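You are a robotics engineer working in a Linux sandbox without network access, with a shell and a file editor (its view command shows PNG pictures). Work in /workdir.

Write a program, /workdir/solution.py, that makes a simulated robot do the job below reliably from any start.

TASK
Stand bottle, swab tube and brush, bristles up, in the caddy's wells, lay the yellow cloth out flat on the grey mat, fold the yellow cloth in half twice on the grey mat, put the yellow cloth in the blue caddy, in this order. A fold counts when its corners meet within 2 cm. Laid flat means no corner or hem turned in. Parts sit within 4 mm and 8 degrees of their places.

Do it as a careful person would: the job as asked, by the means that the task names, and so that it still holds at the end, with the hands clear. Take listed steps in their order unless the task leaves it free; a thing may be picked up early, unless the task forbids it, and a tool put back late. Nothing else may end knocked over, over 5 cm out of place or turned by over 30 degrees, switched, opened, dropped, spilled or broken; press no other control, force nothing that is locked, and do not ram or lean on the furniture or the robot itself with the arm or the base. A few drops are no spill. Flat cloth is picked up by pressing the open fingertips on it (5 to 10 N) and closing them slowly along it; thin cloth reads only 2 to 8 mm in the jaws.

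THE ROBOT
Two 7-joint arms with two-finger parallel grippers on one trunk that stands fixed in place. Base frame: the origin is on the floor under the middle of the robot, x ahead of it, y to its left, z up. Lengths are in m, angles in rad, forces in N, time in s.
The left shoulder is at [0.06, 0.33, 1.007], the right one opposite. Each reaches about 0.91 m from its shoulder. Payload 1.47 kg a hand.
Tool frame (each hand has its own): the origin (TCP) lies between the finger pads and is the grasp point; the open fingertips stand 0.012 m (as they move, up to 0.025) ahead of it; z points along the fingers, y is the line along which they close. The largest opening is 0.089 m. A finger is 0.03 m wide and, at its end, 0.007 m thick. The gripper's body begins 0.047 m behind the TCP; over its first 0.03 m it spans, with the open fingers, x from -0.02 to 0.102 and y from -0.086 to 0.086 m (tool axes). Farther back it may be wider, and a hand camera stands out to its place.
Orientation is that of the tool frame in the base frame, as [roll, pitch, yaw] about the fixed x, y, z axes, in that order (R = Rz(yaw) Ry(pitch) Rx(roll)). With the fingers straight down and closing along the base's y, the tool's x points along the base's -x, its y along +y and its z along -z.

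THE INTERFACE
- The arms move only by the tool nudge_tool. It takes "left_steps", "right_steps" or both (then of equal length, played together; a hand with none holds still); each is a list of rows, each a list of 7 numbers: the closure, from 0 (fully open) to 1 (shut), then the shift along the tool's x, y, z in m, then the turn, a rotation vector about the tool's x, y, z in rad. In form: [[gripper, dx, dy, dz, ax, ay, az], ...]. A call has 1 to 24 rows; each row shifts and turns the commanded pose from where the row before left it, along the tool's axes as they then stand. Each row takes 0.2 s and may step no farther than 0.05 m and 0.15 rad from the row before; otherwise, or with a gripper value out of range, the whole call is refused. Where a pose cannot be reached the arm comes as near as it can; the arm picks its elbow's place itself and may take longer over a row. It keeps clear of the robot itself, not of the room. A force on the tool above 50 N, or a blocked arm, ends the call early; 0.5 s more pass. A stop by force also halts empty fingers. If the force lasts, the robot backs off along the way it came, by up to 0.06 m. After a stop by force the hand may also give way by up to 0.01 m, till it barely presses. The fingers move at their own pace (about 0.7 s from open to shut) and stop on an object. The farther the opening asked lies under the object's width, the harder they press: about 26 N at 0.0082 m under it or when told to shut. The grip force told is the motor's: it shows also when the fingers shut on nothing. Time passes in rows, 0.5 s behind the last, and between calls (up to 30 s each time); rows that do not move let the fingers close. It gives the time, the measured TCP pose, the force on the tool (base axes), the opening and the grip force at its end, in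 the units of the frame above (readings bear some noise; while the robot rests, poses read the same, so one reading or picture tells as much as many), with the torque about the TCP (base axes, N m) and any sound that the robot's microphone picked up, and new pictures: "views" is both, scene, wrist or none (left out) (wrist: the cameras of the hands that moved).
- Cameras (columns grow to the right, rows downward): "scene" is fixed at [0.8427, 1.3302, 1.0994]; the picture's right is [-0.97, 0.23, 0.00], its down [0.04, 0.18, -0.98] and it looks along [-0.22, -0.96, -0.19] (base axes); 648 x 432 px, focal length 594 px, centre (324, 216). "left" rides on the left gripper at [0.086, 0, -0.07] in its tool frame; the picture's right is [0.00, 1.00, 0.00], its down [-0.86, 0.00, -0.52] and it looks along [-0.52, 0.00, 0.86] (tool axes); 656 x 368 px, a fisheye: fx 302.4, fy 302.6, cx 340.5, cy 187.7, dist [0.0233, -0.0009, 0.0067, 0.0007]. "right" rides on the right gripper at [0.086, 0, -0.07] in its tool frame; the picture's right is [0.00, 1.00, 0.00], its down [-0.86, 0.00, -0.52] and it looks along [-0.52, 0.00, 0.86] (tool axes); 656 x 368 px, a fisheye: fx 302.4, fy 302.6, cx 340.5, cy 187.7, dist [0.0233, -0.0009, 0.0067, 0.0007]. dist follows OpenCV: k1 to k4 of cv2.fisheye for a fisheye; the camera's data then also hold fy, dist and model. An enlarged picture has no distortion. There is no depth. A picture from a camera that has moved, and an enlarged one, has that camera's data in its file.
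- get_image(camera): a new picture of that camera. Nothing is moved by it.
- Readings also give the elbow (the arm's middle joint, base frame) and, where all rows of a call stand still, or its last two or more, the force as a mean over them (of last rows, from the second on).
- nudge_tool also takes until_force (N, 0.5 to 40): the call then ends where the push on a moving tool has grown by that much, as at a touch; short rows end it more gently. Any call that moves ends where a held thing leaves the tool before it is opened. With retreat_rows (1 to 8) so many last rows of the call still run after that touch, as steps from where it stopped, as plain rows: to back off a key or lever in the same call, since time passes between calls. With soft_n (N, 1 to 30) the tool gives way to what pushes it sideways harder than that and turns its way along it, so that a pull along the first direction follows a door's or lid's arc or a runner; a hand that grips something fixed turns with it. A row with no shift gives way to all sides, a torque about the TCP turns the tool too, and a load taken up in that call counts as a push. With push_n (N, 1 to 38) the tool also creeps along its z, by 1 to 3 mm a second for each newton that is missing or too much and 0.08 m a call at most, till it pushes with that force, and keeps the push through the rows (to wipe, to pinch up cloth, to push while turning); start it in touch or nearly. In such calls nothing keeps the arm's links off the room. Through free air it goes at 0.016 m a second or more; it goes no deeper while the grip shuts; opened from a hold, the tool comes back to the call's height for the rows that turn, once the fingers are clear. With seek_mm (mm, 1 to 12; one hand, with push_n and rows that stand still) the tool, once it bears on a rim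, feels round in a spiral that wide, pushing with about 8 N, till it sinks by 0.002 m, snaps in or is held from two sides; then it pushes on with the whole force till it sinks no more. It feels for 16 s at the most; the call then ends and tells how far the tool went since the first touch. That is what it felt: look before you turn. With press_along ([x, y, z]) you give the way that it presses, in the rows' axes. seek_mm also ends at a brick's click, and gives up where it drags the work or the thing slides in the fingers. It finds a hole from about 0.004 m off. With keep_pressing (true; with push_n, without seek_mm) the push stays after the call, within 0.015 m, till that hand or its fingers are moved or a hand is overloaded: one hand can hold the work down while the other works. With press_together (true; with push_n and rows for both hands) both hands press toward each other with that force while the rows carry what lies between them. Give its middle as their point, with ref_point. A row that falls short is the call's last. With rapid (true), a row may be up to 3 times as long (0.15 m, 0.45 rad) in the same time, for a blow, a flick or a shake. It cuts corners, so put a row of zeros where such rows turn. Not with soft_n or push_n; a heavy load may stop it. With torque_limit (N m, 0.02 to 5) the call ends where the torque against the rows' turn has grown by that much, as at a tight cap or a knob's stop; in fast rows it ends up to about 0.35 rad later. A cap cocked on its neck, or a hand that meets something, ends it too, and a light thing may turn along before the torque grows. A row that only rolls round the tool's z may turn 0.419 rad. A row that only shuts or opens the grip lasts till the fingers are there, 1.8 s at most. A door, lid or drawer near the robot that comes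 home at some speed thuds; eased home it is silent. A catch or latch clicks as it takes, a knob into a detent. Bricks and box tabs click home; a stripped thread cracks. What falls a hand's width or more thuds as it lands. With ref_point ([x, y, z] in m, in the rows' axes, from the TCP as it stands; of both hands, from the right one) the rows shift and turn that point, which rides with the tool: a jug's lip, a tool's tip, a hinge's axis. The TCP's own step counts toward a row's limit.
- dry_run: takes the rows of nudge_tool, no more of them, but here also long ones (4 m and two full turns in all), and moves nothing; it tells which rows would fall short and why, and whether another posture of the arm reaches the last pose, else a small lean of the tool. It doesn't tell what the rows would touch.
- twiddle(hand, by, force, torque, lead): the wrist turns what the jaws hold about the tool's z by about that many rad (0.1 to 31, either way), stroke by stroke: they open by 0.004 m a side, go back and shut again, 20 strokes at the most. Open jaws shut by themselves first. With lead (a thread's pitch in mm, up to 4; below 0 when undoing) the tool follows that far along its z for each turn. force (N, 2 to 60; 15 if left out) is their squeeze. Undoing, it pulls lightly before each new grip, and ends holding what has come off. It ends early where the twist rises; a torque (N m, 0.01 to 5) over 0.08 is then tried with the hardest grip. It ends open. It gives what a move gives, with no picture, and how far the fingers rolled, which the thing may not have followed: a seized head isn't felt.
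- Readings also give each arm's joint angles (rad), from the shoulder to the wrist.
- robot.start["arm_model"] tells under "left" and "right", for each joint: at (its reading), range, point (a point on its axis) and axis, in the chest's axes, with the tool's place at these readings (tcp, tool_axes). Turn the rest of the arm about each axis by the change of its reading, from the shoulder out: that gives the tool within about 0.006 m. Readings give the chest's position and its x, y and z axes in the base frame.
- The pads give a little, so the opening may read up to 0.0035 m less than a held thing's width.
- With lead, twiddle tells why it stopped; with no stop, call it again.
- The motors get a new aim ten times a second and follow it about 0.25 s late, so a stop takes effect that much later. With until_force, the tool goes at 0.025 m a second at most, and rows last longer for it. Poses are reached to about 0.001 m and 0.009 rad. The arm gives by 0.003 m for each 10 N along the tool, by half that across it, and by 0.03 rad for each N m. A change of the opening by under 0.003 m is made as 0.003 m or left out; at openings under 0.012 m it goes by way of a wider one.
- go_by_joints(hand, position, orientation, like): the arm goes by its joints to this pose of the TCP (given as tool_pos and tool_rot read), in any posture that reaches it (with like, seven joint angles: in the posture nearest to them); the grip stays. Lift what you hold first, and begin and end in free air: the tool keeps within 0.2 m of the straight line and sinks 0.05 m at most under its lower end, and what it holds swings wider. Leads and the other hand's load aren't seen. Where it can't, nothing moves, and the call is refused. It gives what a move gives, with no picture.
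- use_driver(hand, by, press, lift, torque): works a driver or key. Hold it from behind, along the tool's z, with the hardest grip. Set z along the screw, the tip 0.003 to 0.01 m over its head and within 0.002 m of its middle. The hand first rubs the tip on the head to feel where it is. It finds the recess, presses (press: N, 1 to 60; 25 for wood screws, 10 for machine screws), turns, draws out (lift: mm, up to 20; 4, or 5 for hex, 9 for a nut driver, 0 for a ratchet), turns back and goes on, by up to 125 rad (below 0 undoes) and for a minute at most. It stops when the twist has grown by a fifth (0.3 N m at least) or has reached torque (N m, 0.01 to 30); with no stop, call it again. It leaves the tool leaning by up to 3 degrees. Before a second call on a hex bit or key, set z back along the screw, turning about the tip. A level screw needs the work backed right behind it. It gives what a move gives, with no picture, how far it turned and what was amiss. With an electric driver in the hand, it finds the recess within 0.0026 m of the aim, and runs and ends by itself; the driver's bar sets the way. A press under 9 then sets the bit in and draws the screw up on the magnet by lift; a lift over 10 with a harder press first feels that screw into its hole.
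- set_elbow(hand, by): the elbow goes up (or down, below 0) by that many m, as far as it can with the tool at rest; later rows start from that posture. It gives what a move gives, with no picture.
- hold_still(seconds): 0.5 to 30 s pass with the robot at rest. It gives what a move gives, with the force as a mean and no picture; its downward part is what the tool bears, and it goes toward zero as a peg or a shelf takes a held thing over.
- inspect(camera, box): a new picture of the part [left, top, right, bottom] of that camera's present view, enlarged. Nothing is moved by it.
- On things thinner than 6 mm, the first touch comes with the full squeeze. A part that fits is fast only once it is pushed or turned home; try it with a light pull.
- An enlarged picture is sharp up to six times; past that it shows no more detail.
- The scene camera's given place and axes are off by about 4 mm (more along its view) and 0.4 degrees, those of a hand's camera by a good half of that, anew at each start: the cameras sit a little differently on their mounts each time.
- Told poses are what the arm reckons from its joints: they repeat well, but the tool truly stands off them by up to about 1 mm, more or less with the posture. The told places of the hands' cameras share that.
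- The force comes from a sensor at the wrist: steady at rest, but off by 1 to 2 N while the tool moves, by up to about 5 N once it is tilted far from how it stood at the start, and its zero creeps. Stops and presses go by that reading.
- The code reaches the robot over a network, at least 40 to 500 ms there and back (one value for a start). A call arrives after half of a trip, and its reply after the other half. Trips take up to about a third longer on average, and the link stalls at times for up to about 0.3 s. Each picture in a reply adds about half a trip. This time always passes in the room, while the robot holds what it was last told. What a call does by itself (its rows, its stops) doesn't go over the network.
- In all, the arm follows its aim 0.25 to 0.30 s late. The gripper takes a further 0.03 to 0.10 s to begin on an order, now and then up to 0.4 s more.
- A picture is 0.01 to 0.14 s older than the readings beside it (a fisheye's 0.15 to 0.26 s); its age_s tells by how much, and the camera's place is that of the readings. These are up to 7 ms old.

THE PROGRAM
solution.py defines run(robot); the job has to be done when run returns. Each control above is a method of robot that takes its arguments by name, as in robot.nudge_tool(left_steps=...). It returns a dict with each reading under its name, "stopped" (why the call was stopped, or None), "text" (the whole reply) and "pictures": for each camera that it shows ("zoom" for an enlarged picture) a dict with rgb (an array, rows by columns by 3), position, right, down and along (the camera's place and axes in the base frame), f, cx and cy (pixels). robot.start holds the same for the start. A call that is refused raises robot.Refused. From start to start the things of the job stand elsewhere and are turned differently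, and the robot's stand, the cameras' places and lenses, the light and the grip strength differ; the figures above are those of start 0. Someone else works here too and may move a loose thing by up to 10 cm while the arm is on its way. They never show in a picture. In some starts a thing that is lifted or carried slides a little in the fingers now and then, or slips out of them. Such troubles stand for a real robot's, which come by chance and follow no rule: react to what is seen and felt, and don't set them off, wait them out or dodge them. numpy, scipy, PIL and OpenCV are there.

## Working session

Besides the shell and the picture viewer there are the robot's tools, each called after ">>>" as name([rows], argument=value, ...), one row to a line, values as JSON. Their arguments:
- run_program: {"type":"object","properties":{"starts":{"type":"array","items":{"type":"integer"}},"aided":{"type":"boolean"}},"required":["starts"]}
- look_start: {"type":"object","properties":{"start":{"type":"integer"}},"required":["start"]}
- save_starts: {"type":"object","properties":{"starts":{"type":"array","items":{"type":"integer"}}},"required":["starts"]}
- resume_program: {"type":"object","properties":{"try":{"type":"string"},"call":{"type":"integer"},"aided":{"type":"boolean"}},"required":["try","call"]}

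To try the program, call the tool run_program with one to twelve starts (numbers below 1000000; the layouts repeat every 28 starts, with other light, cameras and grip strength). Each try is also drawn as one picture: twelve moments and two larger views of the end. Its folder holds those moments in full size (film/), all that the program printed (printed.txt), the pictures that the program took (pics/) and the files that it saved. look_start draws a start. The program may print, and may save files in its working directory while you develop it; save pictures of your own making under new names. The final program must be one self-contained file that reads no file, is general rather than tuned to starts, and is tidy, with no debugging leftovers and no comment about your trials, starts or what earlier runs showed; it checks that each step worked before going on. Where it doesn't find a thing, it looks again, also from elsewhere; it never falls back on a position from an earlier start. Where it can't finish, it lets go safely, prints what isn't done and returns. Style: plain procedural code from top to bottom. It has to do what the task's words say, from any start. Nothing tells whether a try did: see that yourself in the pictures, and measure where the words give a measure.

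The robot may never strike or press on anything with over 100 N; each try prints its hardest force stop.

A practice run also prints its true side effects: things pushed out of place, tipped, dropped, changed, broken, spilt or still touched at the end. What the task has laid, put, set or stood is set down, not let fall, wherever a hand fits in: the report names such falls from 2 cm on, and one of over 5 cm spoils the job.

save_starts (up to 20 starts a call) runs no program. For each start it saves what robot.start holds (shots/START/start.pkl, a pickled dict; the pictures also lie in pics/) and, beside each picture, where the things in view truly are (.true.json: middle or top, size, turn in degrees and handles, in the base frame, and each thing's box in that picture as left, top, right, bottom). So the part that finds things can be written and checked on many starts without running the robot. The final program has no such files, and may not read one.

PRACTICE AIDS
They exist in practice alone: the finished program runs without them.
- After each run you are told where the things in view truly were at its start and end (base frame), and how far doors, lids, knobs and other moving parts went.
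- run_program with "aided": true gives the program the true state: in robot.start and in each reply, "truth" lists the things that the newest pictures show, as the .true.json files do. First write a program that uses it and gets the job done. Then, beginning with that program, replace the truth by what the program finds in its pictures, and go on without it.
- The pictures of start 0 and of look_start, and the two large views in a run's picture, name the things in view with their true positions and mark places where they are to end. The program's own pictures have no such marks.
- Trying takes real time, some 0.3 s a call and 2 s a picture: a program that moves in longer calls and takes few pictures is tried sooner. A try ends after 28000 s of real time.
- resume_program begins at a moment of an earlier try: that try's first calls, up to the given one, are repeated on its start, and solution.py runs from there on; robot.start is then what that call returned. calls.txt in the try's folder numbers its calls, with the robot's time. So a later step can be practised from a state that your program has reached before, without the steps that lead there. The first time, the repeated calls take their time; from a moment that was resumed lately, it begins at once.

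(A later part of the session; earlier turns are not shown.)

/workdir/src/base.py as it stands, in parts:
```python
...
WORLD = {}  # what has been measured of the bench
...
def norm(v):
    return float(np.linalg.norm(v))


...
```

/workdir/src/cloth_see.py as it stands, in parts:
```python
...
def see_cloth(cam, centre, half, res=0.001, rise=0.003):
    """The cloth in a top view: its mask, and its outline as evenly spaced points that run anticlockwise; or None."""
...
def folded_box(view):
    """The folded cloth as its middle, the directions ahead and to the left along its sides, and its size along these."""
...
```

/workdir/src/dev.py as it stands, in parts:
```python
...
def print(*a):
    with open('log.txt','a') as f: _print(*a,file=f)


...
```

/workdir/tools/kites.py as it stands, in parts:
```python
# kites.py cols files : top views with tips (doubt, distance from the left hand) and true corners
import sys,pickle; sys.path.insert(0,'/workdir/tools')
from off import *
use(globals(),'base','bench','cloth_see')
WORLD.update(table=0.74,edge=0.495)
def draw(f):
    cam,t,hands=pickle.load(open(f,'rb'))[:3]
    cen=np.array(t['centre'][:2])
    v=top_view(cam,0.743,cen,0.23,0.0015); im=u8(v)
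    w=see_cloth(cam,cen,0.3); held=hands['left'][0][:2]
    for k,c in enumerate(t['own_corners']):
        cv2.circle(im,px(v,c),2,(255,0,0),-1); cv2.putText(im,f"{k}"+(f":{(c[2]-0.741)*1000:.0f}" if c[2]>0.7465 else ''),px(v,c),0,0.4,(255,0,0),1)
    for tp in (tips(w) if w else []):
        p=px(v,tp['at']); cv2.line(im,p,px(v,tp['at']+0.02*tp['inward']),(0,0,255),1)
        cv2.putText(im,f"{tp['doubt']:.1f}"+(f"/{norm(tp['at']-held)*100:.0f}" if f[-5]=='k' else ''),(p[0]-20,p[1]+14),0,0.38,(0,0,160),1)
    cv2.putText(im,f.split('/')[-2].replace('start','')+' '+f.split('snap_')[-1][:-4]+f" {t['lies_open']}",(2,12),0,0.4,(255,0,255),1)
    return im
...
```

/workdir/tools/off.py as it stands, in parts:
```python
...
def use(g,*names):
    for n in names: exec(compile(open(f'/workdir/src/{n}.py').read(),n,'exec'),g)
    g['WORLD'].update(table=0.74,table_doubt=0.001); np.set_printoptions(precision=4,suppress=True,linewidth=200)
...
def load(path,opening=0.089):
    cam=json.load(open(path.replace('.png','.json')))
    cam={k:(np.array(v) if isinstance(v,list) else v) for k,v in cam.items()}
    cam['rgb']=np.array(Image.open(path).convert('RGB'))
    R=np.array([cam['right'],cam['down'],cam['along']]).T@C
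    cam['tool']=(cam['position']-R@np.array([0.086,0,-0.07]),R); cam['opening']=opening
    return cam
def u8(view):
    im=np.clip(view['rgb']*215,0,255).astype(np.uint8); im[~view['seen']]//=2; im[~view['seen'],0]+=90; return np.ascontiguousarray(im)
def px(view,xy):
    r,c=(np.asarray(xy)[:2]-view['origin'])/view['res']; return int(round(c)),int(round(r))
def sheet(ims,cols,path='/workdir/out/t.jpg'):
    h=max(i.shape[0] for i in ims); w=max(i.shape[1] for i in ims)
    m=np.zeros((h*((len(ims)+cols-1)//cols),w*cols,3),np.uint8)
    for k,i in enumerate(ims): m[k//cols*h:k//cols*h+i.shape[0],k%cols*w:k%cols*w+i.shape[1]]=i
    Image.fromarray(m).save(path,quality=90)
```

View /workdir/out/t.jpg

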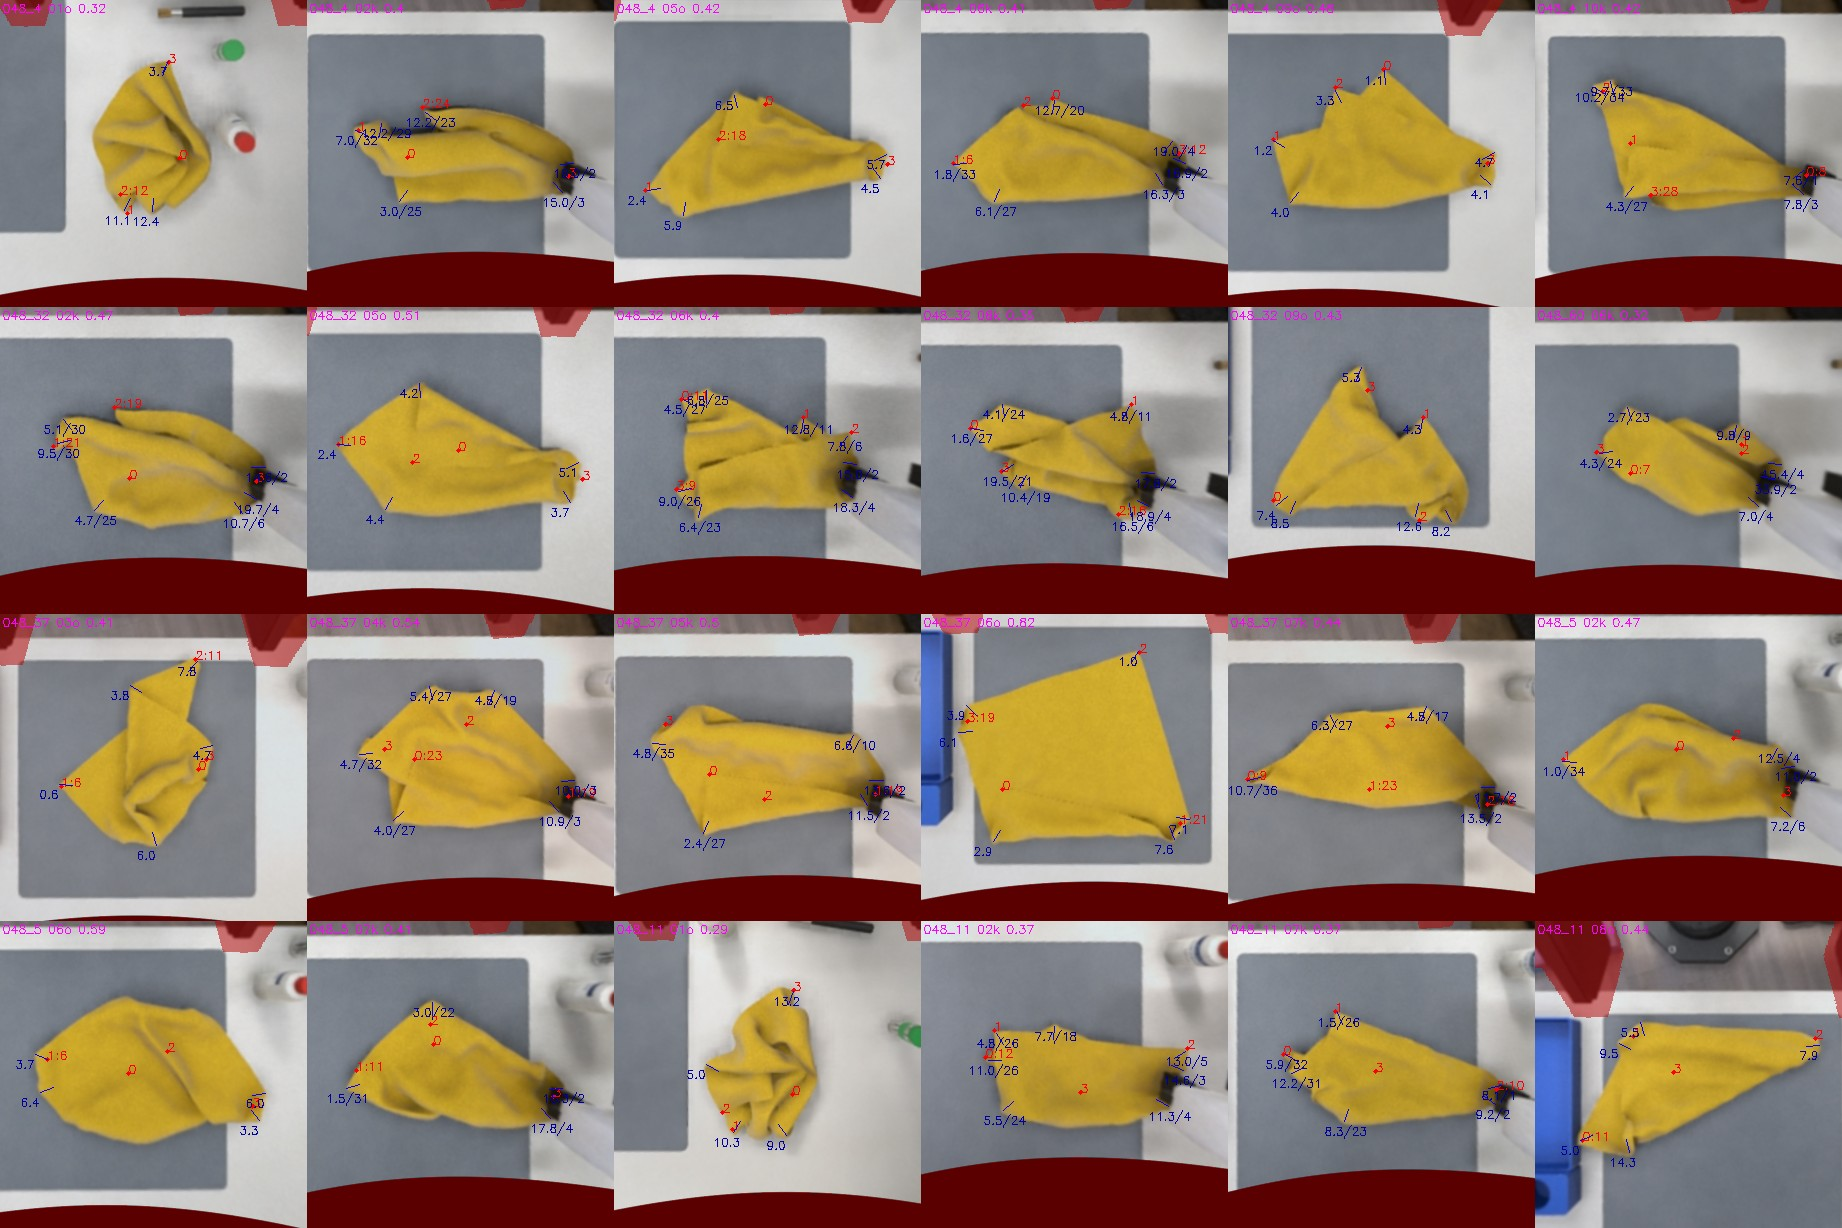

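```bash
cd /workdir && cat > tools/packets.py <<'EOF'
import sys,pickle,glob; sys.path.insert(0,'/workdir/tools')
from off import *
use(globals(),'base','bench','cloth_see')
WORLD.update(table=0.74,edge=0.495)
rows=[];ims=[];seen=set()
for f in sorted(sum([glob.glob(f'/workdir/runs/{a}/snap_*[op].pkl') for a in sys.argv[1:]],[])):
    cam,t,hands=pickle.load(open(f,'rb'))[:3]
    if t is None or t['lies_open']>0.33: continue
    c=np.array(t['own_corners'])
    worst=max(norm(c[i]-c[j]) for i in range(4) for j in range(i))
    if worst>0.07 or str(np.round(c,2)) in seen: continue
    seen.add(str(np.round(c,2)))
    v=see_cloth(cam,np.array(t['centre'][:2]),0.12,0.001,0.008)
    if v is None: continue
    size=folded_box(v)[3]
    sh=np.log(v['rgb'][...,0]+0.03); m=v['mask'].astype(np.float32); inner=ndimage.distance_transform_edt(v['mask'])
    w=(inner>3).astype(np.float32)
    g=lambda s: cv2.GaussianBlur(sh*w,(0,0),s)/np.maximum(cv2.GaussianBlur(w,(0,0),s),1e-3)
    dog=np.abs(g(1.5)-g(6))
    feats=[dog[inner>k].max() for k in (6,12,18,25)]
    rows.append((worst,f.split('/')[-2].replace('start','')+' '+f[-7:-4],size-0.149,v['area']/size.prod(),feats,cam['position'][2]))
    im=u8(v)
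    for k,p in enumerate(c): cv2.circle(im,px(v,p),1,(255,0,0),-1)
    cv2.putText(im,rows[-1][1]+f' {worst*1000:.0f}mm',(2,12),0,0.4,(255,0,255),1); ims.append((worst,im))
for r in sorted(rows,key=lambda r:r[0]): print(f"{r[0]*1000:3.0f} {r[1]:12s} {np.round(r[2]*1000)} {r[3]:.3f} {np.round(r[4],2)} z={r[5]:.2f}")
sheet([i for _,i in sorted(ims,key=lambda r:r[0])],8)
EOF
python3 tools/packets.py '04[4-9]*' '05*'
```

```text
 11 048_14 09o   [1. 2.] 0.968 [0.07 0.05 0.03 0.02] z=1.19
 13 055_19 02o   [-2. -0.] 0.946 [0.07 0.04 0.04 0.04] z=1.19
 13 052_19 02o   [8. 3.] 0.961 [0.06 0.05 0.04 0.02] z=1.19
 14 044_13 09o   [2. 3.] 0.983 [0.11 0.11 0.05 0.03] z=1.20
 14 051_19 02o   [ 5. -0.] 0.982 [0.09 0.07 0.06 0.03] z=1.19
 17 048_27 09o   [ 2. -1.] 0.954 [0.11 0.08 0.08 0.05] z=1.19
 17 049_19 02o   [5. 1.] 0.981 [0.11 0.11 0.05 0.03] z=1.19
 18 048_9 09o    [-3. -1.] 0.986 [0.07 0.05 0.03 0.02] z=1.19
 19 044_13 10o   [3. 2.] 0.964 [0.04 0.03 0.03 0.03] z=1.20
 20 057_19 02o   [ 6. -3.] 0.953 [0.16 0.08 0.04 0.03] z=1.19
 21 046_19 03o   [8. 4.] 0.956 [0.07 0.05 0.03 0.02] z=1.19
 21 050_19 02o   [7. 3.] 0.910 [0.42 0.42 0.42 0.18] z=1.19
 23 048_9 08o    [3. 3.] 0.971 [0.07 0.07 0.04 0.03] z=1.19
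 24 044_9 07o    [4. 7.] 0.943 [0.11 0.11 0.06 0.04] z=1.20
 25 054_19 03o   [ 4. 10.] 0.883 [0.18 0.18 0.18 0.18] z=1.19
 25 054_19 02o   [3. 9.] 0.892 [0.18 0.18 0.18 0.18] z=1.19
 28 048_27 08o   [3. 6.] 0.973 [0.05 0.03 0.03 0.03] z=1.19
 29 048_65 09o   [3. 4.] 0.929 [0.08 0.08 0.07 0.04] z=1.19
 32 044_0 08o    [6. 6.] 0.957 [0.09 0.09 0.06 0.05] z=1.20
 32 054_19 04o   [ 4. 14.] 0.854 [0.24 0.24 0.24 0.24] z=1.19
 32 048_42 08o   [-1.  1.] 0.977 [0.15 0.15 0.15 0.15] z=1.19
 33 048_42 09o   [-3.  0.] 0.971 [0.12 0.09 0.09 0.08] z=1.19
 35 050_19 03o   [17.  7.] 0.901 [0.1  0.1  0.1  0.07] z=1.19
 36 046_19 05o   [-9. -1.] 0.876 [0.07 0.03 0.03 0.03] z=1.19
 36 049_19 03o   [11. 12.] 0.917 [0.1  0.1  0.09 0.08] z=1.19
 38 053_19 02o   [8. 1.] 0.927 [0.37 0.37 0.37 0.14] z=1.19
 45 053_19 03o   [13.  5.] 0.907 [0.13 0.13 0.09 0.07] z=1.19
 49 051_19 04o   [ 4. 12.] 0.908 [0.06 0.06 0.06 0.03] z=1.19
 53 051_19 03o   [ 2. 15.] 0.864 [0.06 0.06 0.06 0.04] z=1.19
 65 048_65 08o   [9. 8.] 0.953 [0.14 0.14 0.14 0.14] z=1.19
 68 048_14 08o   [  7. -15.] 0.958 [0.28 0.28 0.28 0.28] z=1.19
```

View /workdir/out/t.jpg

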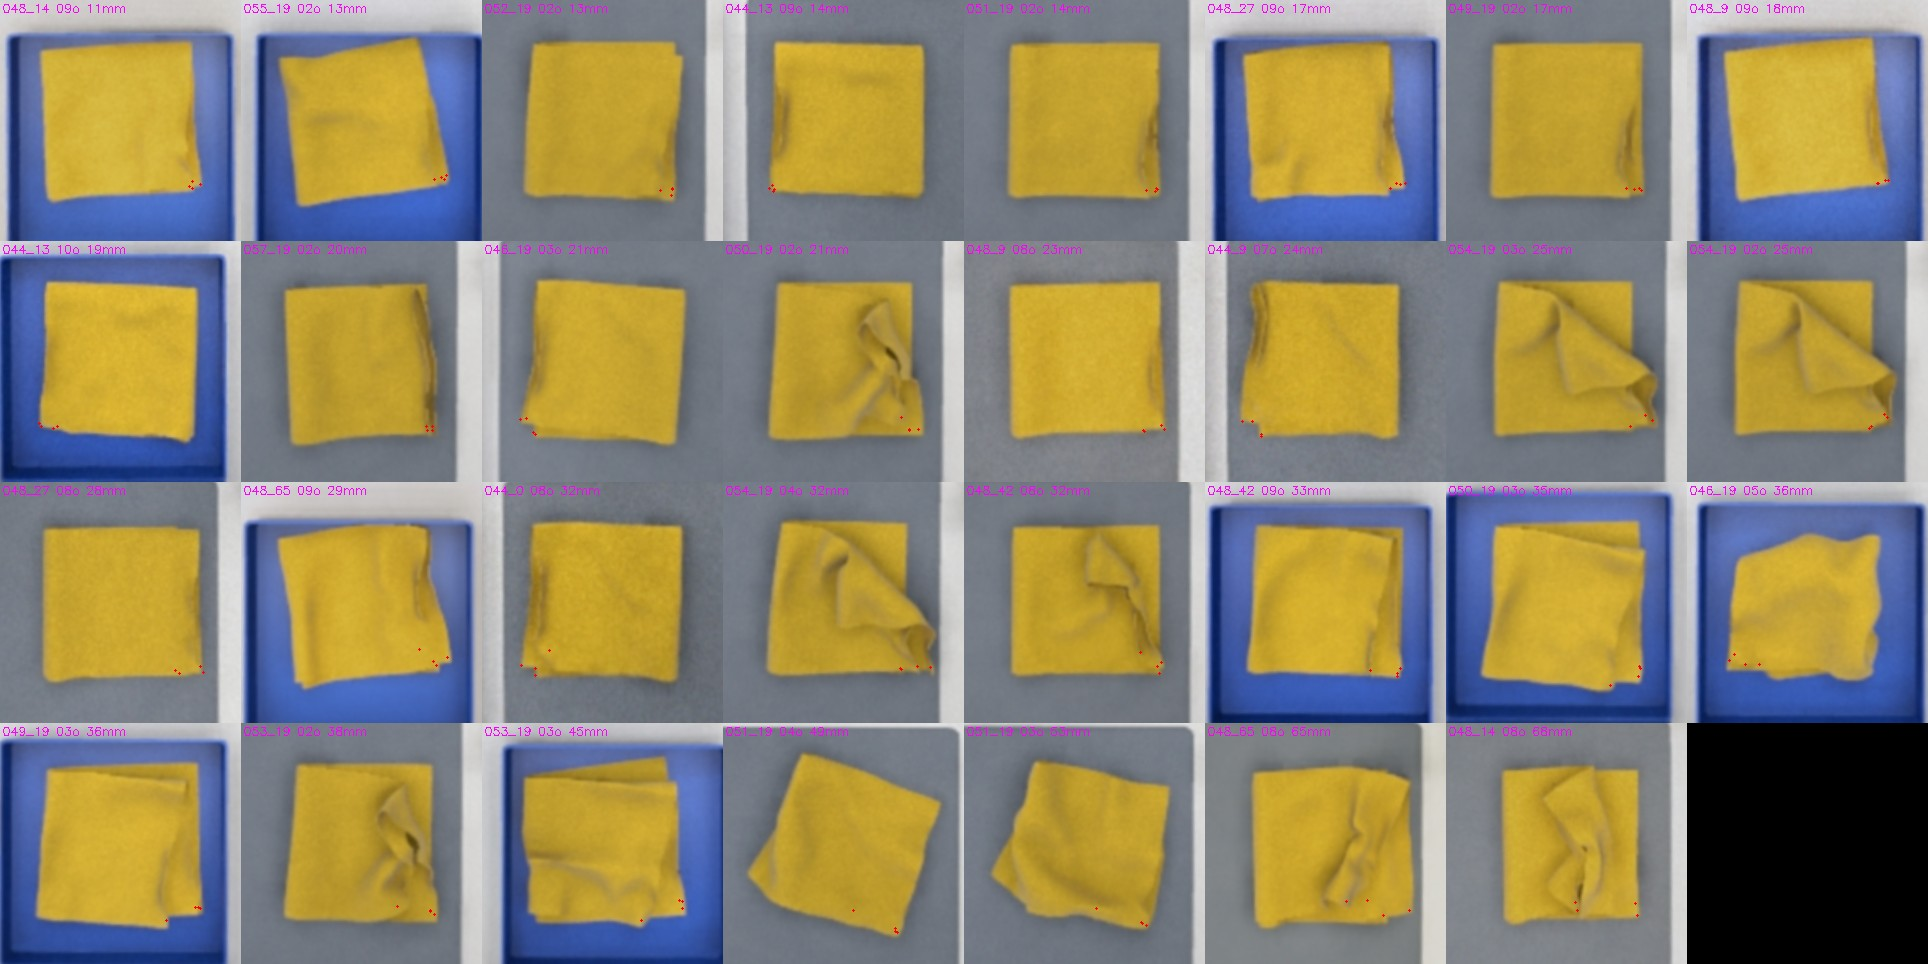

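```bash
cd /workdir && wc -l src/*.py | tail -50 && cat src/cloth_move.py
```

```text
   327 src/base.py
   186 src/bench.py
    44 src/c1.py
    48 src/c10.py
    29 src/c11.py
    47 src/c12.py
    32 src/c13.py
    41 src/c14.py
    40 src/c15.py
    51 src/c16.py
    42 src/c2.py
    23 src/c3.py
    21 src/c4.py
    23 src/c5.py
    33 src/c6.py
    18 src/c7.py
    19 src/c8.py
    16 src/c9.py
    45 src/cdev.py
   434 src/cloth_move.py
   140 src/cloth_see.py
    34 src/dev.py
    26 src/e1.py
    24 src/e2.py
    16 src/e3.py
    17 src/e4.py
    12 src/e5.py
     9 src/e6.py
   469 src/items.py
   130 src/old_cloth_move.py
   397 src/old_cloth_move2.py
   413 src/old_cloth_move3.py
   432 src/old_cloth_move4.py
  3638 total
# ---------------------------------------------------------------- taking hold of the cloth

OFF = 0.005  # how far beyond the cloth's edge the outer finger comes down
DEPTH = 0.033  # how far inside that edge the inner finger does


def holds_cloth(hand):
    return GRIP[hand] == 1 and width(hand) > 0.0009


def fingertips(hand):
    p, R = pose(hand)
    return p + tip_ahead(width(hand)) * R[:, 2]


def heading_of(hand):
    return outward(hand, pose(hand)[0]) + twist(hand, *pose(hand))


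def touch_pose(hand, xy, heading, opening, roll=np.eye(3), least=0.0):
    """The least leaning tool pose that has the fingertips on the bench about xy and the hand clear, or None."""
    for tilt in np.arange(least, least + 0.8, 0.025) * np.sign(np.cos(heading - outward(hand, xy))):
        R = roll @ lean(heading, tilt)
        touch = tip_ahead(opening) * R[:, 2] - np.clip(0.08 * tilt, -0.012, 0.012) * R[:, 0]
        p = vec(xy - touch[:2], WORLD["table"] + 0.002 + tip_drop(R, opening))
        if spare_reach(hand, p + 0.05 * UP, R) > 0.005:
            free = abs(twist(hand, p, R)) < 2.7 and xy[0] > WORLD["edge"] + 0.02 and clearance(p, R, opening, obstacles(None)) > 0.004
            return (p, R) if free else None
    return None


def step_roll(edge, gap):
    """The roll that keeps the outer finger on the mat while the inner one, so far from it, stands on an edge's layers."""
    return rotv(edge.get("thick", 0) / (max(gap, VAR['gap']) + 0.007) * np.cross(vec(edge["inward"], 0), UP))


def pinch_pose(hand, edge, side, depth=DEPTH):
    """The pose for pinching an edge or corner along its inward line, the camera on the given side of that line."""
    xy, heading = edge["at"] + (depth - OFF) / 2 * edge["inward"], bearing(edge["inward"]) + side * np.pi / 2
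    return touch_pose(hand, xy, heading, depth + OFF, step_roll(edge, depth + OFF), edge.get("tilt", 0.0))


def glide(by, to, rows, **options):
    """Shift hands, hand -> vector, while their closure goes to a value."""
    steps = {h: [[g, *(by[h] @ pose(h)[1] / rows), 0, 0, 0] for g in np.linspace(GRIP[h], to, rows + 1)[1:]] for h in by}
    GRIP.update(dict.fromkeys(by, to))
    return play(steps, **options)


def touch_down(hand, p, R):
    """Come down from just above a pose till the fingertips bear on the bench."""
    move({hand: [(vec(p[:2], pose(hand)[0][2]), R), (p + 0.02 * UP, R)]}, step=0.015)
    go(hand, p - 0.008 * UP, R, step=0.005, until_force=3)


def lift(hands):
    move({h: [(within_reach(h, pose(h)[0] + 0.06 * UP, pose(h)[1]), pose(h)[1])] for h in hands}, step=0.015)


def hover(hand, p, R):
    """Go over a pose with open fingers and look at the cloth from there."""
    if not holds_cloth(other(hand)):
        make_room(hand, p)
    GRIP[hand] = 0.0
    low = norm(pose(hand)[0] - p) < 0.08
    travel(hand, p + 0.05 * UP, R, over=0.05 if low else 0.17, rest=2)
    return see_cloth(picture(hand), p, 0.12, 0.0006)


def nip(grips, edge, opening):
    """Press the fingertips down about an edge, hand -> pose, and push it toward the inner fingers, which stay where they are."""
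    gaps, rows = np.linspace(opening, 0, int(opening / 0.0045) + 1), {}
    for hand, (p, R) in grips.items():
        unrolled = step_roll(edge, opening).T @ R
        inner = [step_roll(edge, gap) @ (vec(gap / 2 * edge["inward"], 0) + tip_ahead(opening) * unrolled[:, 2]) for gap in gaps]
        poses = [(p + inner[0] - finger, step_roll(edge, gap) @ unrolled) for gap, finger in zip(gaps, inner)]
        rows[hand] = [[closure(gap), *((p1 - p0) @ R0), *Rot.from_matrix(R0.T @ R1).as_rotvec()] for gap, (p0, R0), (p1, R1) in zip(gaps[1:], poses, poses[1:])]
        GRIP[hand] = closure(opening)
        touch_down(hand, p, R)
    press = {"push_n": VAR['F'], "press_along": unit(sum(-UP @ R for _, R in grips.values())).tolist()}
    jaws(list(grips), closure(opening), rows=2, **press)
    for hand in grips: show('pressed', hand); print('    moment', NOW[hand + '_moment'], 'tipz', round(fingertips(hand)[2], 4))  # DEV
    GRIP.update(dict.fromkeys(grips, 1.0))
    play(rows, **press)
    for hand in grips: show('nipped', hand); print('    moment', NOW[hand + '_moment'], 'tipz', round(fingertips(hand)[2], 4))  # DEV


def pinch(hand, edge, side, depths):
    """Pinch up the cloth at an edge or corner, deeper at each try; returns the depth that held, or None."""
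    for depth in depths:
        grip = pinch_pose(hand, edge, side, depth)
        view = grip and hover(hand, *grip)
        if view is None:
            return None
        if "doubt" in edge:
            tip = tip_near(tips(view), edge, 0.02)
            seen = view["line"][np.argmin(np.linalg.norm(view["line"] - edge["at"], axis=1))] if tip is None else tip["at"]
        else:
            line = edge["at"] + np.outer(np.arange(-0.03, 0.03, 0.0005), edge["inward"])
            inside = sample(view, view["mask"], line) > 0.5
            seen = edge["at"] if inside.all() else line[np.argmax(inside)]
        print('   hover', hand, edge["at"], seen - edge["at"], round(np.arccos(min(1,-grip[1][2, 2])), 2))  # DEV
        edge, moved = dict(edge, at=seen), norm(seen - edge["at"])
        grip = pinch_pose(hand, edge, side, depth)
        if grip is None or moved > 0.02:
            return None
        nip({hand: grip}, edge, depth + OFF)
        shift(hand, 0.008 * UP, rest=1)
        print('   pinched', hand, depth, width(hand))  # DEV
        if width(hand) > 0.0015:
            return depth
        release([hand])
    return None


def release(hands, aside=0.018):
    """Open the hands, each gliding outward so that its inner finger does not push the cloth, and lift them."""
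    ways = {h: unit(pose(h)[1][:2, 1]) for h in hands}
    glide({h: vec(aside * way * np.sign(way @ (pose(h)[0][:2] - on_mat(0, 0))), 0) for h, way in ways.items()}, closure(0.036), 4)
    lift(hands)


def tip_pose(xy, height, R):
    """The tool pose that has the lowest corner of the shut fingertips so high over the mat at xy."""
    return vec(xy - tip_ahead(0) * R[:2, 2], WORLD["table"] + 0.002 + height + tip_drop(R, 0)), R


def hold_pose(hand, xy, height, heading, tilt=0.0):
    """Likewise, for a tool that leans toward heading by tilt, and away from the shoulder as much as the arm needs."""
    axis = vec(toward(outward(hand, xy) - np.pi / 2), 0)
    for angle in np.arange(0, 1.3, 0.03):
        p, R = tip_pose(xy, height, rotv(angle * axis) @ lean(heading, tilt))
        if spare_reach(hand, p, R) > 0.02:
            break
    return within_reach(hand, p, R), R


def draw(steps, step=0.022, rest=0):
    """Move hands that hold the cloth through steps, each hand -> pose; False if one lost it or did not arrive."""
    hands = list(steps[0])
    move({h: [s[h] for s in steps] for h in hands}, step=step, turn=0.12, rest=rest)
    if not all(holds_cloth(h) and norm(pose(h)[0] - steps[-1][h][0]) < 0.015 for h in hands): show('DRAW FAILED'); print('   ', [(NOW[h + "_joint angles"], steps[-1][h][0]) for h in hands], NOW['text'][:400])  # DEV
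    return all(holds_cloth(h) and norm(pose(h)[0] - steps[-1][h][0]) < 0.015 for h in hands)


def put_down():
    """Let go of whatever the hands still hold, after lowering it on to the mat if it hangs."""
    shut, hands = [h for h in HANDS if GRIP[h] == 1], [h for h in HANDS if holds_cloth(h)]
    if any(fingertips(h)[2] > WORLD["table"] + 0.045 for h in hands):
        if len(hands) == 1:
            shut, GRIP[other(hands[0])] = hands, 0.0
            park(other(hands[0]))
        height = min(fingertips(h)[2] for h in hands) - WORLD["table"]
        spots = ((0.09 * (len(hands) - 1), max(height, 0.12), 0.5), (0.09, 0.015, 0))
        draw([{h: hold_pose(h, on_mat(-0.04, SIGN[h] * y), z, share * heading_of(h)) for h in hands} for y, z, share in spots])
        WORLD["cloth"] = on_mat(0, 0)
    if shut:
        release(shut)


# ---------------------------------------------------------------- laying the cloth out

def trail(turn=0.0):
    """Hang the cloth from the left hand, turned so far, and draw it out over the mat, so that its hems run straight from the hand."""
    start, way, first = fingertips("left")[:2], toward(1.35), on_mat(-0.06, -0.175)
    spots = [(start + 0.3 * (on_mat(0, 0) - start), 0.28), (on_mat(-0.06, 0), 0.44), (first, 0.44)]
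    spots += [(first + run * way, height) for run, height in ((0.02, 0.385), (0.14, 0.24), (0.27, 0.11), (0.41, 0.02), (0.395, 0.01))]
    headings = bearing(way) - np.pi / 2 + turn * vec(1, 1, 1, 1, 1, 1, 0.15, 0)
    headings[0] = (headings[0] + heading_of("left")) / 2
    WORLD["cloth"] = on_mat(0, 0)
    return draw([{"left": hold_pose("left", xy, height, heading)} for (xy, height), heading in zip(spots, headings)], 0.025)


def lay_out(away):
    """Hang the cloth taut from both hands and lay it on the mat, the held hem ending on the near side or, with away, the far side."""
    ahead, turn = 1 if away else -1, WORLD["mat"][2]
    middle, across = (fingertips("left") + fingertips("right"))[:2] / 2, (fingertips("left") - fingertips("right"))[:2]
    span, askew = norm(across) - 0.002, wrap(bearing(across) - turn - np.pi / 2)
    headings = {h: turn - ahead * SIGN[h] * np.pi / 4 for h in HANDS}
    twists = {h: heading_of(h) - headings[h] for h in HANDS}

    def both(xy, height, apart, share=0.0):
        half = apart / 2 * toward(turn + np.pi / 2 + share * askew)
        poses = {h: hold_pose(h, xy + SIGN[h] * half, height, headings[h] + share * twists[h]) for h in HANDS}
        return poses if min(spare_reach(h, *poses[h]) for h in HANDS) > 0.018 else both(xy - vec(0.004, 0), height, apart, share)

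    def pull():
        return (NOW["right_ft_force"][1] - NOW["left_ft_force"][1]) / 2

    WORLD["cloth"], hang = on_mat(0, 0), on_mat(-0.04, -0.01)
    rise = [both(middle + t * (hang - middle), 0.04 + 0.31 * t, span - 0.012 * np.sqrt(t), 1 - t) for t in np.linspace(0.1, 1, 6)]
    if not draw(rise, rest=3):
        return
    slack, span = pull(), span - 0.012
    while pull() - slack < 1.2 and span < SIDE - 0.044:
        span += 0.006
        if not draw([both(hang, 0.35, span)], rest=3):
            return
    print(f'   span {span:.3f} pull {pull() - slack:.2f}')  # DEV
    span -= 0.004 if pull() - slack > 1.2 else 0.001
    end = ahead * (SIDE / 2 - 0.023) - 0.006
    way = ((0.29, 0.32, 0), (0.29, 0.275, 0), (0.245, 0.23, 0), (0.16, 0.145, 0), (0.07, 0.065, 0), (-0.004, max(0.02, VAR['h']), 0), (0, VAR['h'], 0.002))
    draw([both(on_mat(end - ahead * back, -0.004), height, span - loose) for back, height, loose in way], 0.02)


def easy_side(hand, edge, side):
    """The side for the camera at which a hand can pinch there, the given one if possible; or None."""
    return next((s for s in (side, -side) if pinch_pose(hand, edge, s)), None)


def one_hem(view, a, b):
    """Whether two tips pass for the ends of one hem: both look like corners, or one does and the outline runs straight to the other."""
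    if not 0.2 < norm(a["at"] - b["at"]) < SIDE + 0.014:
        return False
    line = np.roll(view["line"], -a["index"], 0)
    bulge = min(gap_to_segment(part, a["at"], b["at"]).max() for part in np.split(line, [(b["index"] - a["index"]) % len(line)]))
    return max(a["doubt"], b["doubt"]) < 3 or min(a["doubt"], b["doubt"]) < SURE and bulge < 0.012


def spread_by_two(view):
    """Lay the cloth anew by the two ends of a hem; False if there is no such pair."""
    pairs = []
    for a in view["tips"]:
        for b in view["tips"]:
            across = a["at"] - b["at"]
            turns = [cross(unit(across), t["inward"]) for t in (a, b)]
            if unit(across)[1] > 0.55 and turns[0] * turns[1] > 0 and one_hem(view, a, b) and pinch_pose("left", a, 1) and pinch_pose("right", b, -1):
                pairs.append((a["doubt"] + b["doubt"] - 60 * norm(across) + (turns[0] > 0), a, b, turns[0] > 0))
    if pairs:
        _, a, b, away = min(pairs, key=lambda pair: pair[0])
        print('  pair', a["at"], b["at"], round(a["doubt"], 1), round(b["doubt"], 1), away)  # DEV
        if pinch("right", b, -1, (DEPTH, 0.04, 0.052)) and pinch("left", a, 1, (DEPTH, 0.04, 0.052)):
            lay_out(away)
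    return bool(pairs)


def spread_by_one(view):
    """Trail the cloth by its likeliest corner, then lay it out by that and the next one; False if no corner can be taken."""
    found = [t for t in view["tips"] if easy_side("left", t, 1)]
    if not found:
        return False
    first = min(found, key=lambda t: t["doubt"] + 25 * max(norm(t["at"] - SHOULDER["left"][:2]), 0.62))
    print('  first', first["at"], round(first["doubt"], 1))  # DEV
    park("right")
    if not pinch("left", first, easy_side("left", first, 1), (DEPTH + 0.003, 0.045, 0.055)):
        return True
    for turn in VAR['turns']:
        if not trail(turn):
            break
        GRIP["right"] = 0.0
        travel("right", *view_pose("right", on_mat(-0.14, -0.06), 0.42, 0.1), rest=2)
        view, held = see_cloth(picture("right"), on_mat(0, 0), 0.3), fingertips("left")[:2]
        snap('k')  # DEV
        found = [t for t in (tips(view) if view else []) if t["doubt"] < SURE and 0.205 < norm(t["at"] - held) < 0.278 and easy_side("right", t, -1)]
        print('  kite', turn, [(t["at"], round(norm(t["at"] - held), 3), round(float(t["doubt"]), 1)) for t in found])  # DEV
        if found:
            second = min(found, key=lambda t: t["doubt"] - 20 * norm(t["at"] - held))
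            if pinch("right", second, easy_side("right", second, -1), (DEPTH + 0.003, 0.045, 0.055)):
                lay_out(cross(held - second["at"], second["inward"]) > 0)
                break
        park("right")
    return True


def shake_out(view):
    """Lift the cloth by its top layer and put it down on the mat, so that it falls open in a new way."""
    depth = ndimage.distance_transform_edt(view["mask"])
    spots = places(view, depth > 0.6 * depth.max())[::40]
    for hand in HANDS:
        for xy in sorted(spots, key=lambda xy: norm(xy - spots.mean(0))):
            inward = toward(outward(hand, xy) - np.pi / 2)
            edge = {"at": xy - 0.02 * inward, "inward": inward}
            if pinch_pose(hand, edge, 1, 0.05):
                park(other(hand))
                if pinch(hand, edge, 1, (0.05, 0.06)) and draw([{hand: hold_pose(hand, fingertips(hand)[:2], 0.3, heading_of(hand))}]) and hand == "left":
                    trail()
                return
    raise Trouble("the yellow cloth is out of reach")


def smooth(square, corners):
    """Press on the tips at both ends of a hem and slide them to the corners of a square on the mat; False if they are too far off."""
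    if None in corners:
        return False
    mat = WORLD["mat"]
    turn = np.clip(square[2] - mat[2], -0.05, 0.05)
    room = (MAT - SIDE * (np.cos(turn) + abs(np.sin(turn)))) / 2 - 0.012
    middle = np.clip((square[:2] - mat[:2]) @ toward(mat[2] + vec(0, np.pi / 2)), -room, room)
    goals = corners_of(vec(on_mat(*middle), mat[2] + turn))
    moves = [goal["at"] - tip["at"] for tip, goal in zip(corners, goals)]
    print('  strokes', [np.round(m * 1000) for m in moves])  # DEV
    hem = min(({"right": 0, "left": 3}, {"right": 1, "left": 2}), key=lambda hem: sum(moves[k] @ goals[k]["inward"] - norm(moves[k]) / 2 for k in hem.values()))
    grips = {}
    for hand, k in hem.items():
        ends = [c[k]["at"] + 0.002 * goals[k]["inward"] for c in (corners, goals)]
        far = max(ends, key=lambda xy: norm(xy - SHOULDER[hand][:2]))
        grip = touch_pose(hand, far, bearing(goals[k]["inward"]) + SIGN[hand] * np.pi / 2, 0.003)
        if grip is None or norm(moves[k]) > 0.06:
            return False
        grips[hand] = (grip[0] + vec(ends[0] - far, 0), grip[1])
    for hand, (p, R) in grips.items():
        GRIP[hand] = closure(0.003)
        travel(hand, p + 0.03 * UP, R)
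        touch_down(hand, p, R)
    move({h: [(pose(h)[0] + vec(moves[k], 0), pose(h)[1])] for h, k in hem.items()}, step=0.005, push_n=4)
    lift(HANDS)
    return True


# ---------------------------------------------------------------- folding the cloth and putting it away

def fold_lengthwise(square):
    """Pinch up the cloth's middle line with both hands, let the halves hang together and lay them down; False if it was lost."""
    opening, turn, ahead = 0.04, square[2], toward(WORLD["mat"][2])
    hems = {h: square[:2] + SIGN[h] * SIDE / 2 * toward(turn + np.pi / 2) for h in ("right", "left")}
    grips = {h: touch_pose(h, hems[h] + 0.02 * unit(square[:2] - hems[h]), turn - SIGN[h] * np.pi / 2, opening) for h in hems}
    for hand, grip in grips.items():
        view = grip and hover(hand, *grip)
        if view is None or np.linalg.norm(view["line"] - hems[hand], axis=1).min() > 0.012:
            return False
    for hand, (p, R) in grips.items():
        GRIP[hand] = closure(opening)
        touch_down(hand, p, R)
    jaws(HANDS, closure(opening), rows=2, push_n=7)
    jaws(HANDS, 1.0, rows=9, push_n=7)
    show('ridge')  # DEV
    middle = (fingertips("left") + fingertips("right"))[:2] / 2
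    half, drop = norm(fingertips("left") - fingertips("right")) / 2 - 0.001, (SIDE - opening) / 2

    def both(xy, height, turn=WORLD["mat"][2], roll=0.0):
        spots = {h: xy + SIGN[h] * half * toward(turn + np.pi / 2) for h in HANDS}
        rolled = rotv(roll * np.cross(vec(ahead, 0), UP))
        return {h: tip_pose(xy, height, rolled @ hold_pose(h, xy, height, turn - SIGN[h] * np.pi / 2)[1]) for h, xy in spots.items()}

    end = on_mat(-0.135 + opening / 2, 0)
    way = ((drop + 0.01, drop + 0.025, 0), (drop + 0.01, drop, 0), (0.09, 0.085, 0.1), (0.04, 0.04, 0.2), (0, 0.012, 0.3))
    if not (draw([both(middle, 0.012, turn)]) and draw([both(middle, 0.08, turn), both(middle, drop + 0.025)])
            and draw([both(end + back * ahead, height, roll=roll) for back, height, roll in way])):
        return False
    release(HANDS, 0.012)
    WORLD["cloth"] = end + 0.06 * ahead
    return True


def pat(hand, xy, way):
    """Press a curled edge flat at xy, coming down on it aslant along way."""
    grip = touch_pose(hand, xy, bearing(way) + np.pi / 2, 0.003)
    if grip is not None:
        p, R = grip
        GRIP[hand] = closure(0.003)
        travel(hand, p + vec(-0.03 * way, 0.04), R, over=0.06)
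        move({hand: [(p + vec(-0.01 * way, 0.022), R), (p + 0.012 * UP, R)]}, step=0.01)
        go(hand, p - 0.004 * UP, R, step=0.004, until_force=3)
        lift([hand])


def fold_across(view):
    """Fold the right end of the once folded cloth on to its left end; False if the cloth was lost on the way."""
    middle, ahead, left, size = folded_box(view)
    park("right")
    depth = pinch("left", {"at": middle + (size[0] / 2 - VAR['d']) * ahead - size[1] / 2 * left, "inward": left, "thick": VAR['t2']}, -1, (VAR['depth'], 0.045))
    if depth is None:
        return False
    start, run, steps = fingertips("left")[:2], SIDE - 2 * depth - VAR['short'], []
    for t in np.linspace(0.2, np.pi, 12):
        # The hand turns over with the cloth, so that the pinched hem falls open outward.
        roll = rotv(-VAR['roll'] * np.clip(t / 1.5 - 0.7, 0, 1) * vec(ahead, 0))
        xy, height = start + run / 2 * (1 - np.cos(t) * (1 - 0.08 * np.sin(t))) * left, 0.013 + (VAR['high'] - 0.013) * t / np.pi + 0.095 * np.sin(t)
        steps.append({"left": tip_pose(xy, height, roll @ hold_pose("left", xy, height, bearing(ahead))[1])})
    if not draw(steps, 0.02, rest=1):
        return False
    hand_view('down', 'left'); cl('down'); show('down', 'left')  # DEV
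    R = pose("left")[1]
    glide({"left": 0.025 * R[:, 1] * np.sign(R[2, 1])}, closure(0.05), 4)
    hand_view('open', 'left'); cl('open')  # DEV
    shift("left", vec(0.05 * left, 0.02), step=0.012)
    lift(["left"])
    hand_view('folded', 'left'); cl('folded')  # DEV
    WORLD["cloth"] = middle + SIDE / 4 * left
    return True


def lies_in_tray(view):
    middle, ahead = tray()
    return np.abs((view["line"] - middle) @ toward(bearing(ahead) + vec(0, np.pi / 2))).max() < 0.104


def stow(view):
    """Take the folded cloth by the middle of its second fold and draw it over the caddy's wall into the tray."""
    middle, ahead, left, size = folded_box(view)
    edge = {"at": middle - size[1] / 2 * left, "inward": left, "thick": VAR['t4']}
    find_wells_again()
    park("left")
    depth = pinch("right", edge, -1, (VAR['depth4'], 0.04, 0.05))
    if depth is None:
        return
    hand_view('nipped', 'right'); cl('nipped')  # DEV
    goal, ahead = tray()
    start, left = fingertips("right")[:2], ahead[::-1] * [-1, 1]
    way = [(start - 0.02 * left, 0.04)] if (start - goal) @ left > 0.15 else []
    way += [(goal + 0.008 * ahead + y * left, height) for y, height in ((0.17, 0.09), (0.08, 0.09), (0.02, 0.07), (depth - 0.07, 0.035), (depth - 0.085, 0.015))
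            if y < max((start - goal) @ left, depth - 0.08)]
    WORLD["cloth"] = goal + 0.05 * left
    if draw([{"right": hold_pose("right", xy, height, bearing(ahead), 0.1)} for xy, height in way], 0.02):
        cl('in tray')  # DEV
        release(["right"], 0.008)


def put_cloth_away():
    """Look at the cloth and take the next step that its state calls for, till it lies folded in the tray."""
    WORLD.update(cloth=WORLD["heap"][:, :2].mean(0) if len(WORLD["heap"]) else on_mat(0, 0), heap=np.zeros((0, 4)))
    folds, strokes, stale = 0, 0, 0
    for _ in range(45):
        view = find_cloth()
        snap('o'); print(f'LOOK folds {folds} area {view["area"] / SIDE ** 2:.3f} t={NOW["time"]:.0f}')  # DEV
        square = fit_square(view)
        corners = [tip_near(view["tips"], corner, 0.07) for corner in corners_of(square)]
        if folds == 2 and lies_folded(view, 2):
            if lies_in_tray(view):
                return
            stow(view)
        elif folds == 1 and lies_folded(view, 1) and margin_on_mat(view["line"]) > 0:
            folds += fold_across(view)
        elif lies_flat(view, corners):
            folds, strokes, stale = int(fold_lengthwise(square)), 0, 0
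        elif view["area"] > 0.8 * SIDE ** 2 and strokes < 3 and smooth(square, corners):
            strokes += 1
        else:
            stuck = folds > 0 or stale >= 4 and view["area"] < 0.7 * SIDE ** 2
            if stuck or not (spread_by_two(view) or spread_by_one(view)):
                shake_out(view)
            folds, strokes, stale = 0, 0, 0 if stuck else stale + 1
        put_down()
    raise Trouble("the yellow cloth did not come to lie folded in the caddy")
```

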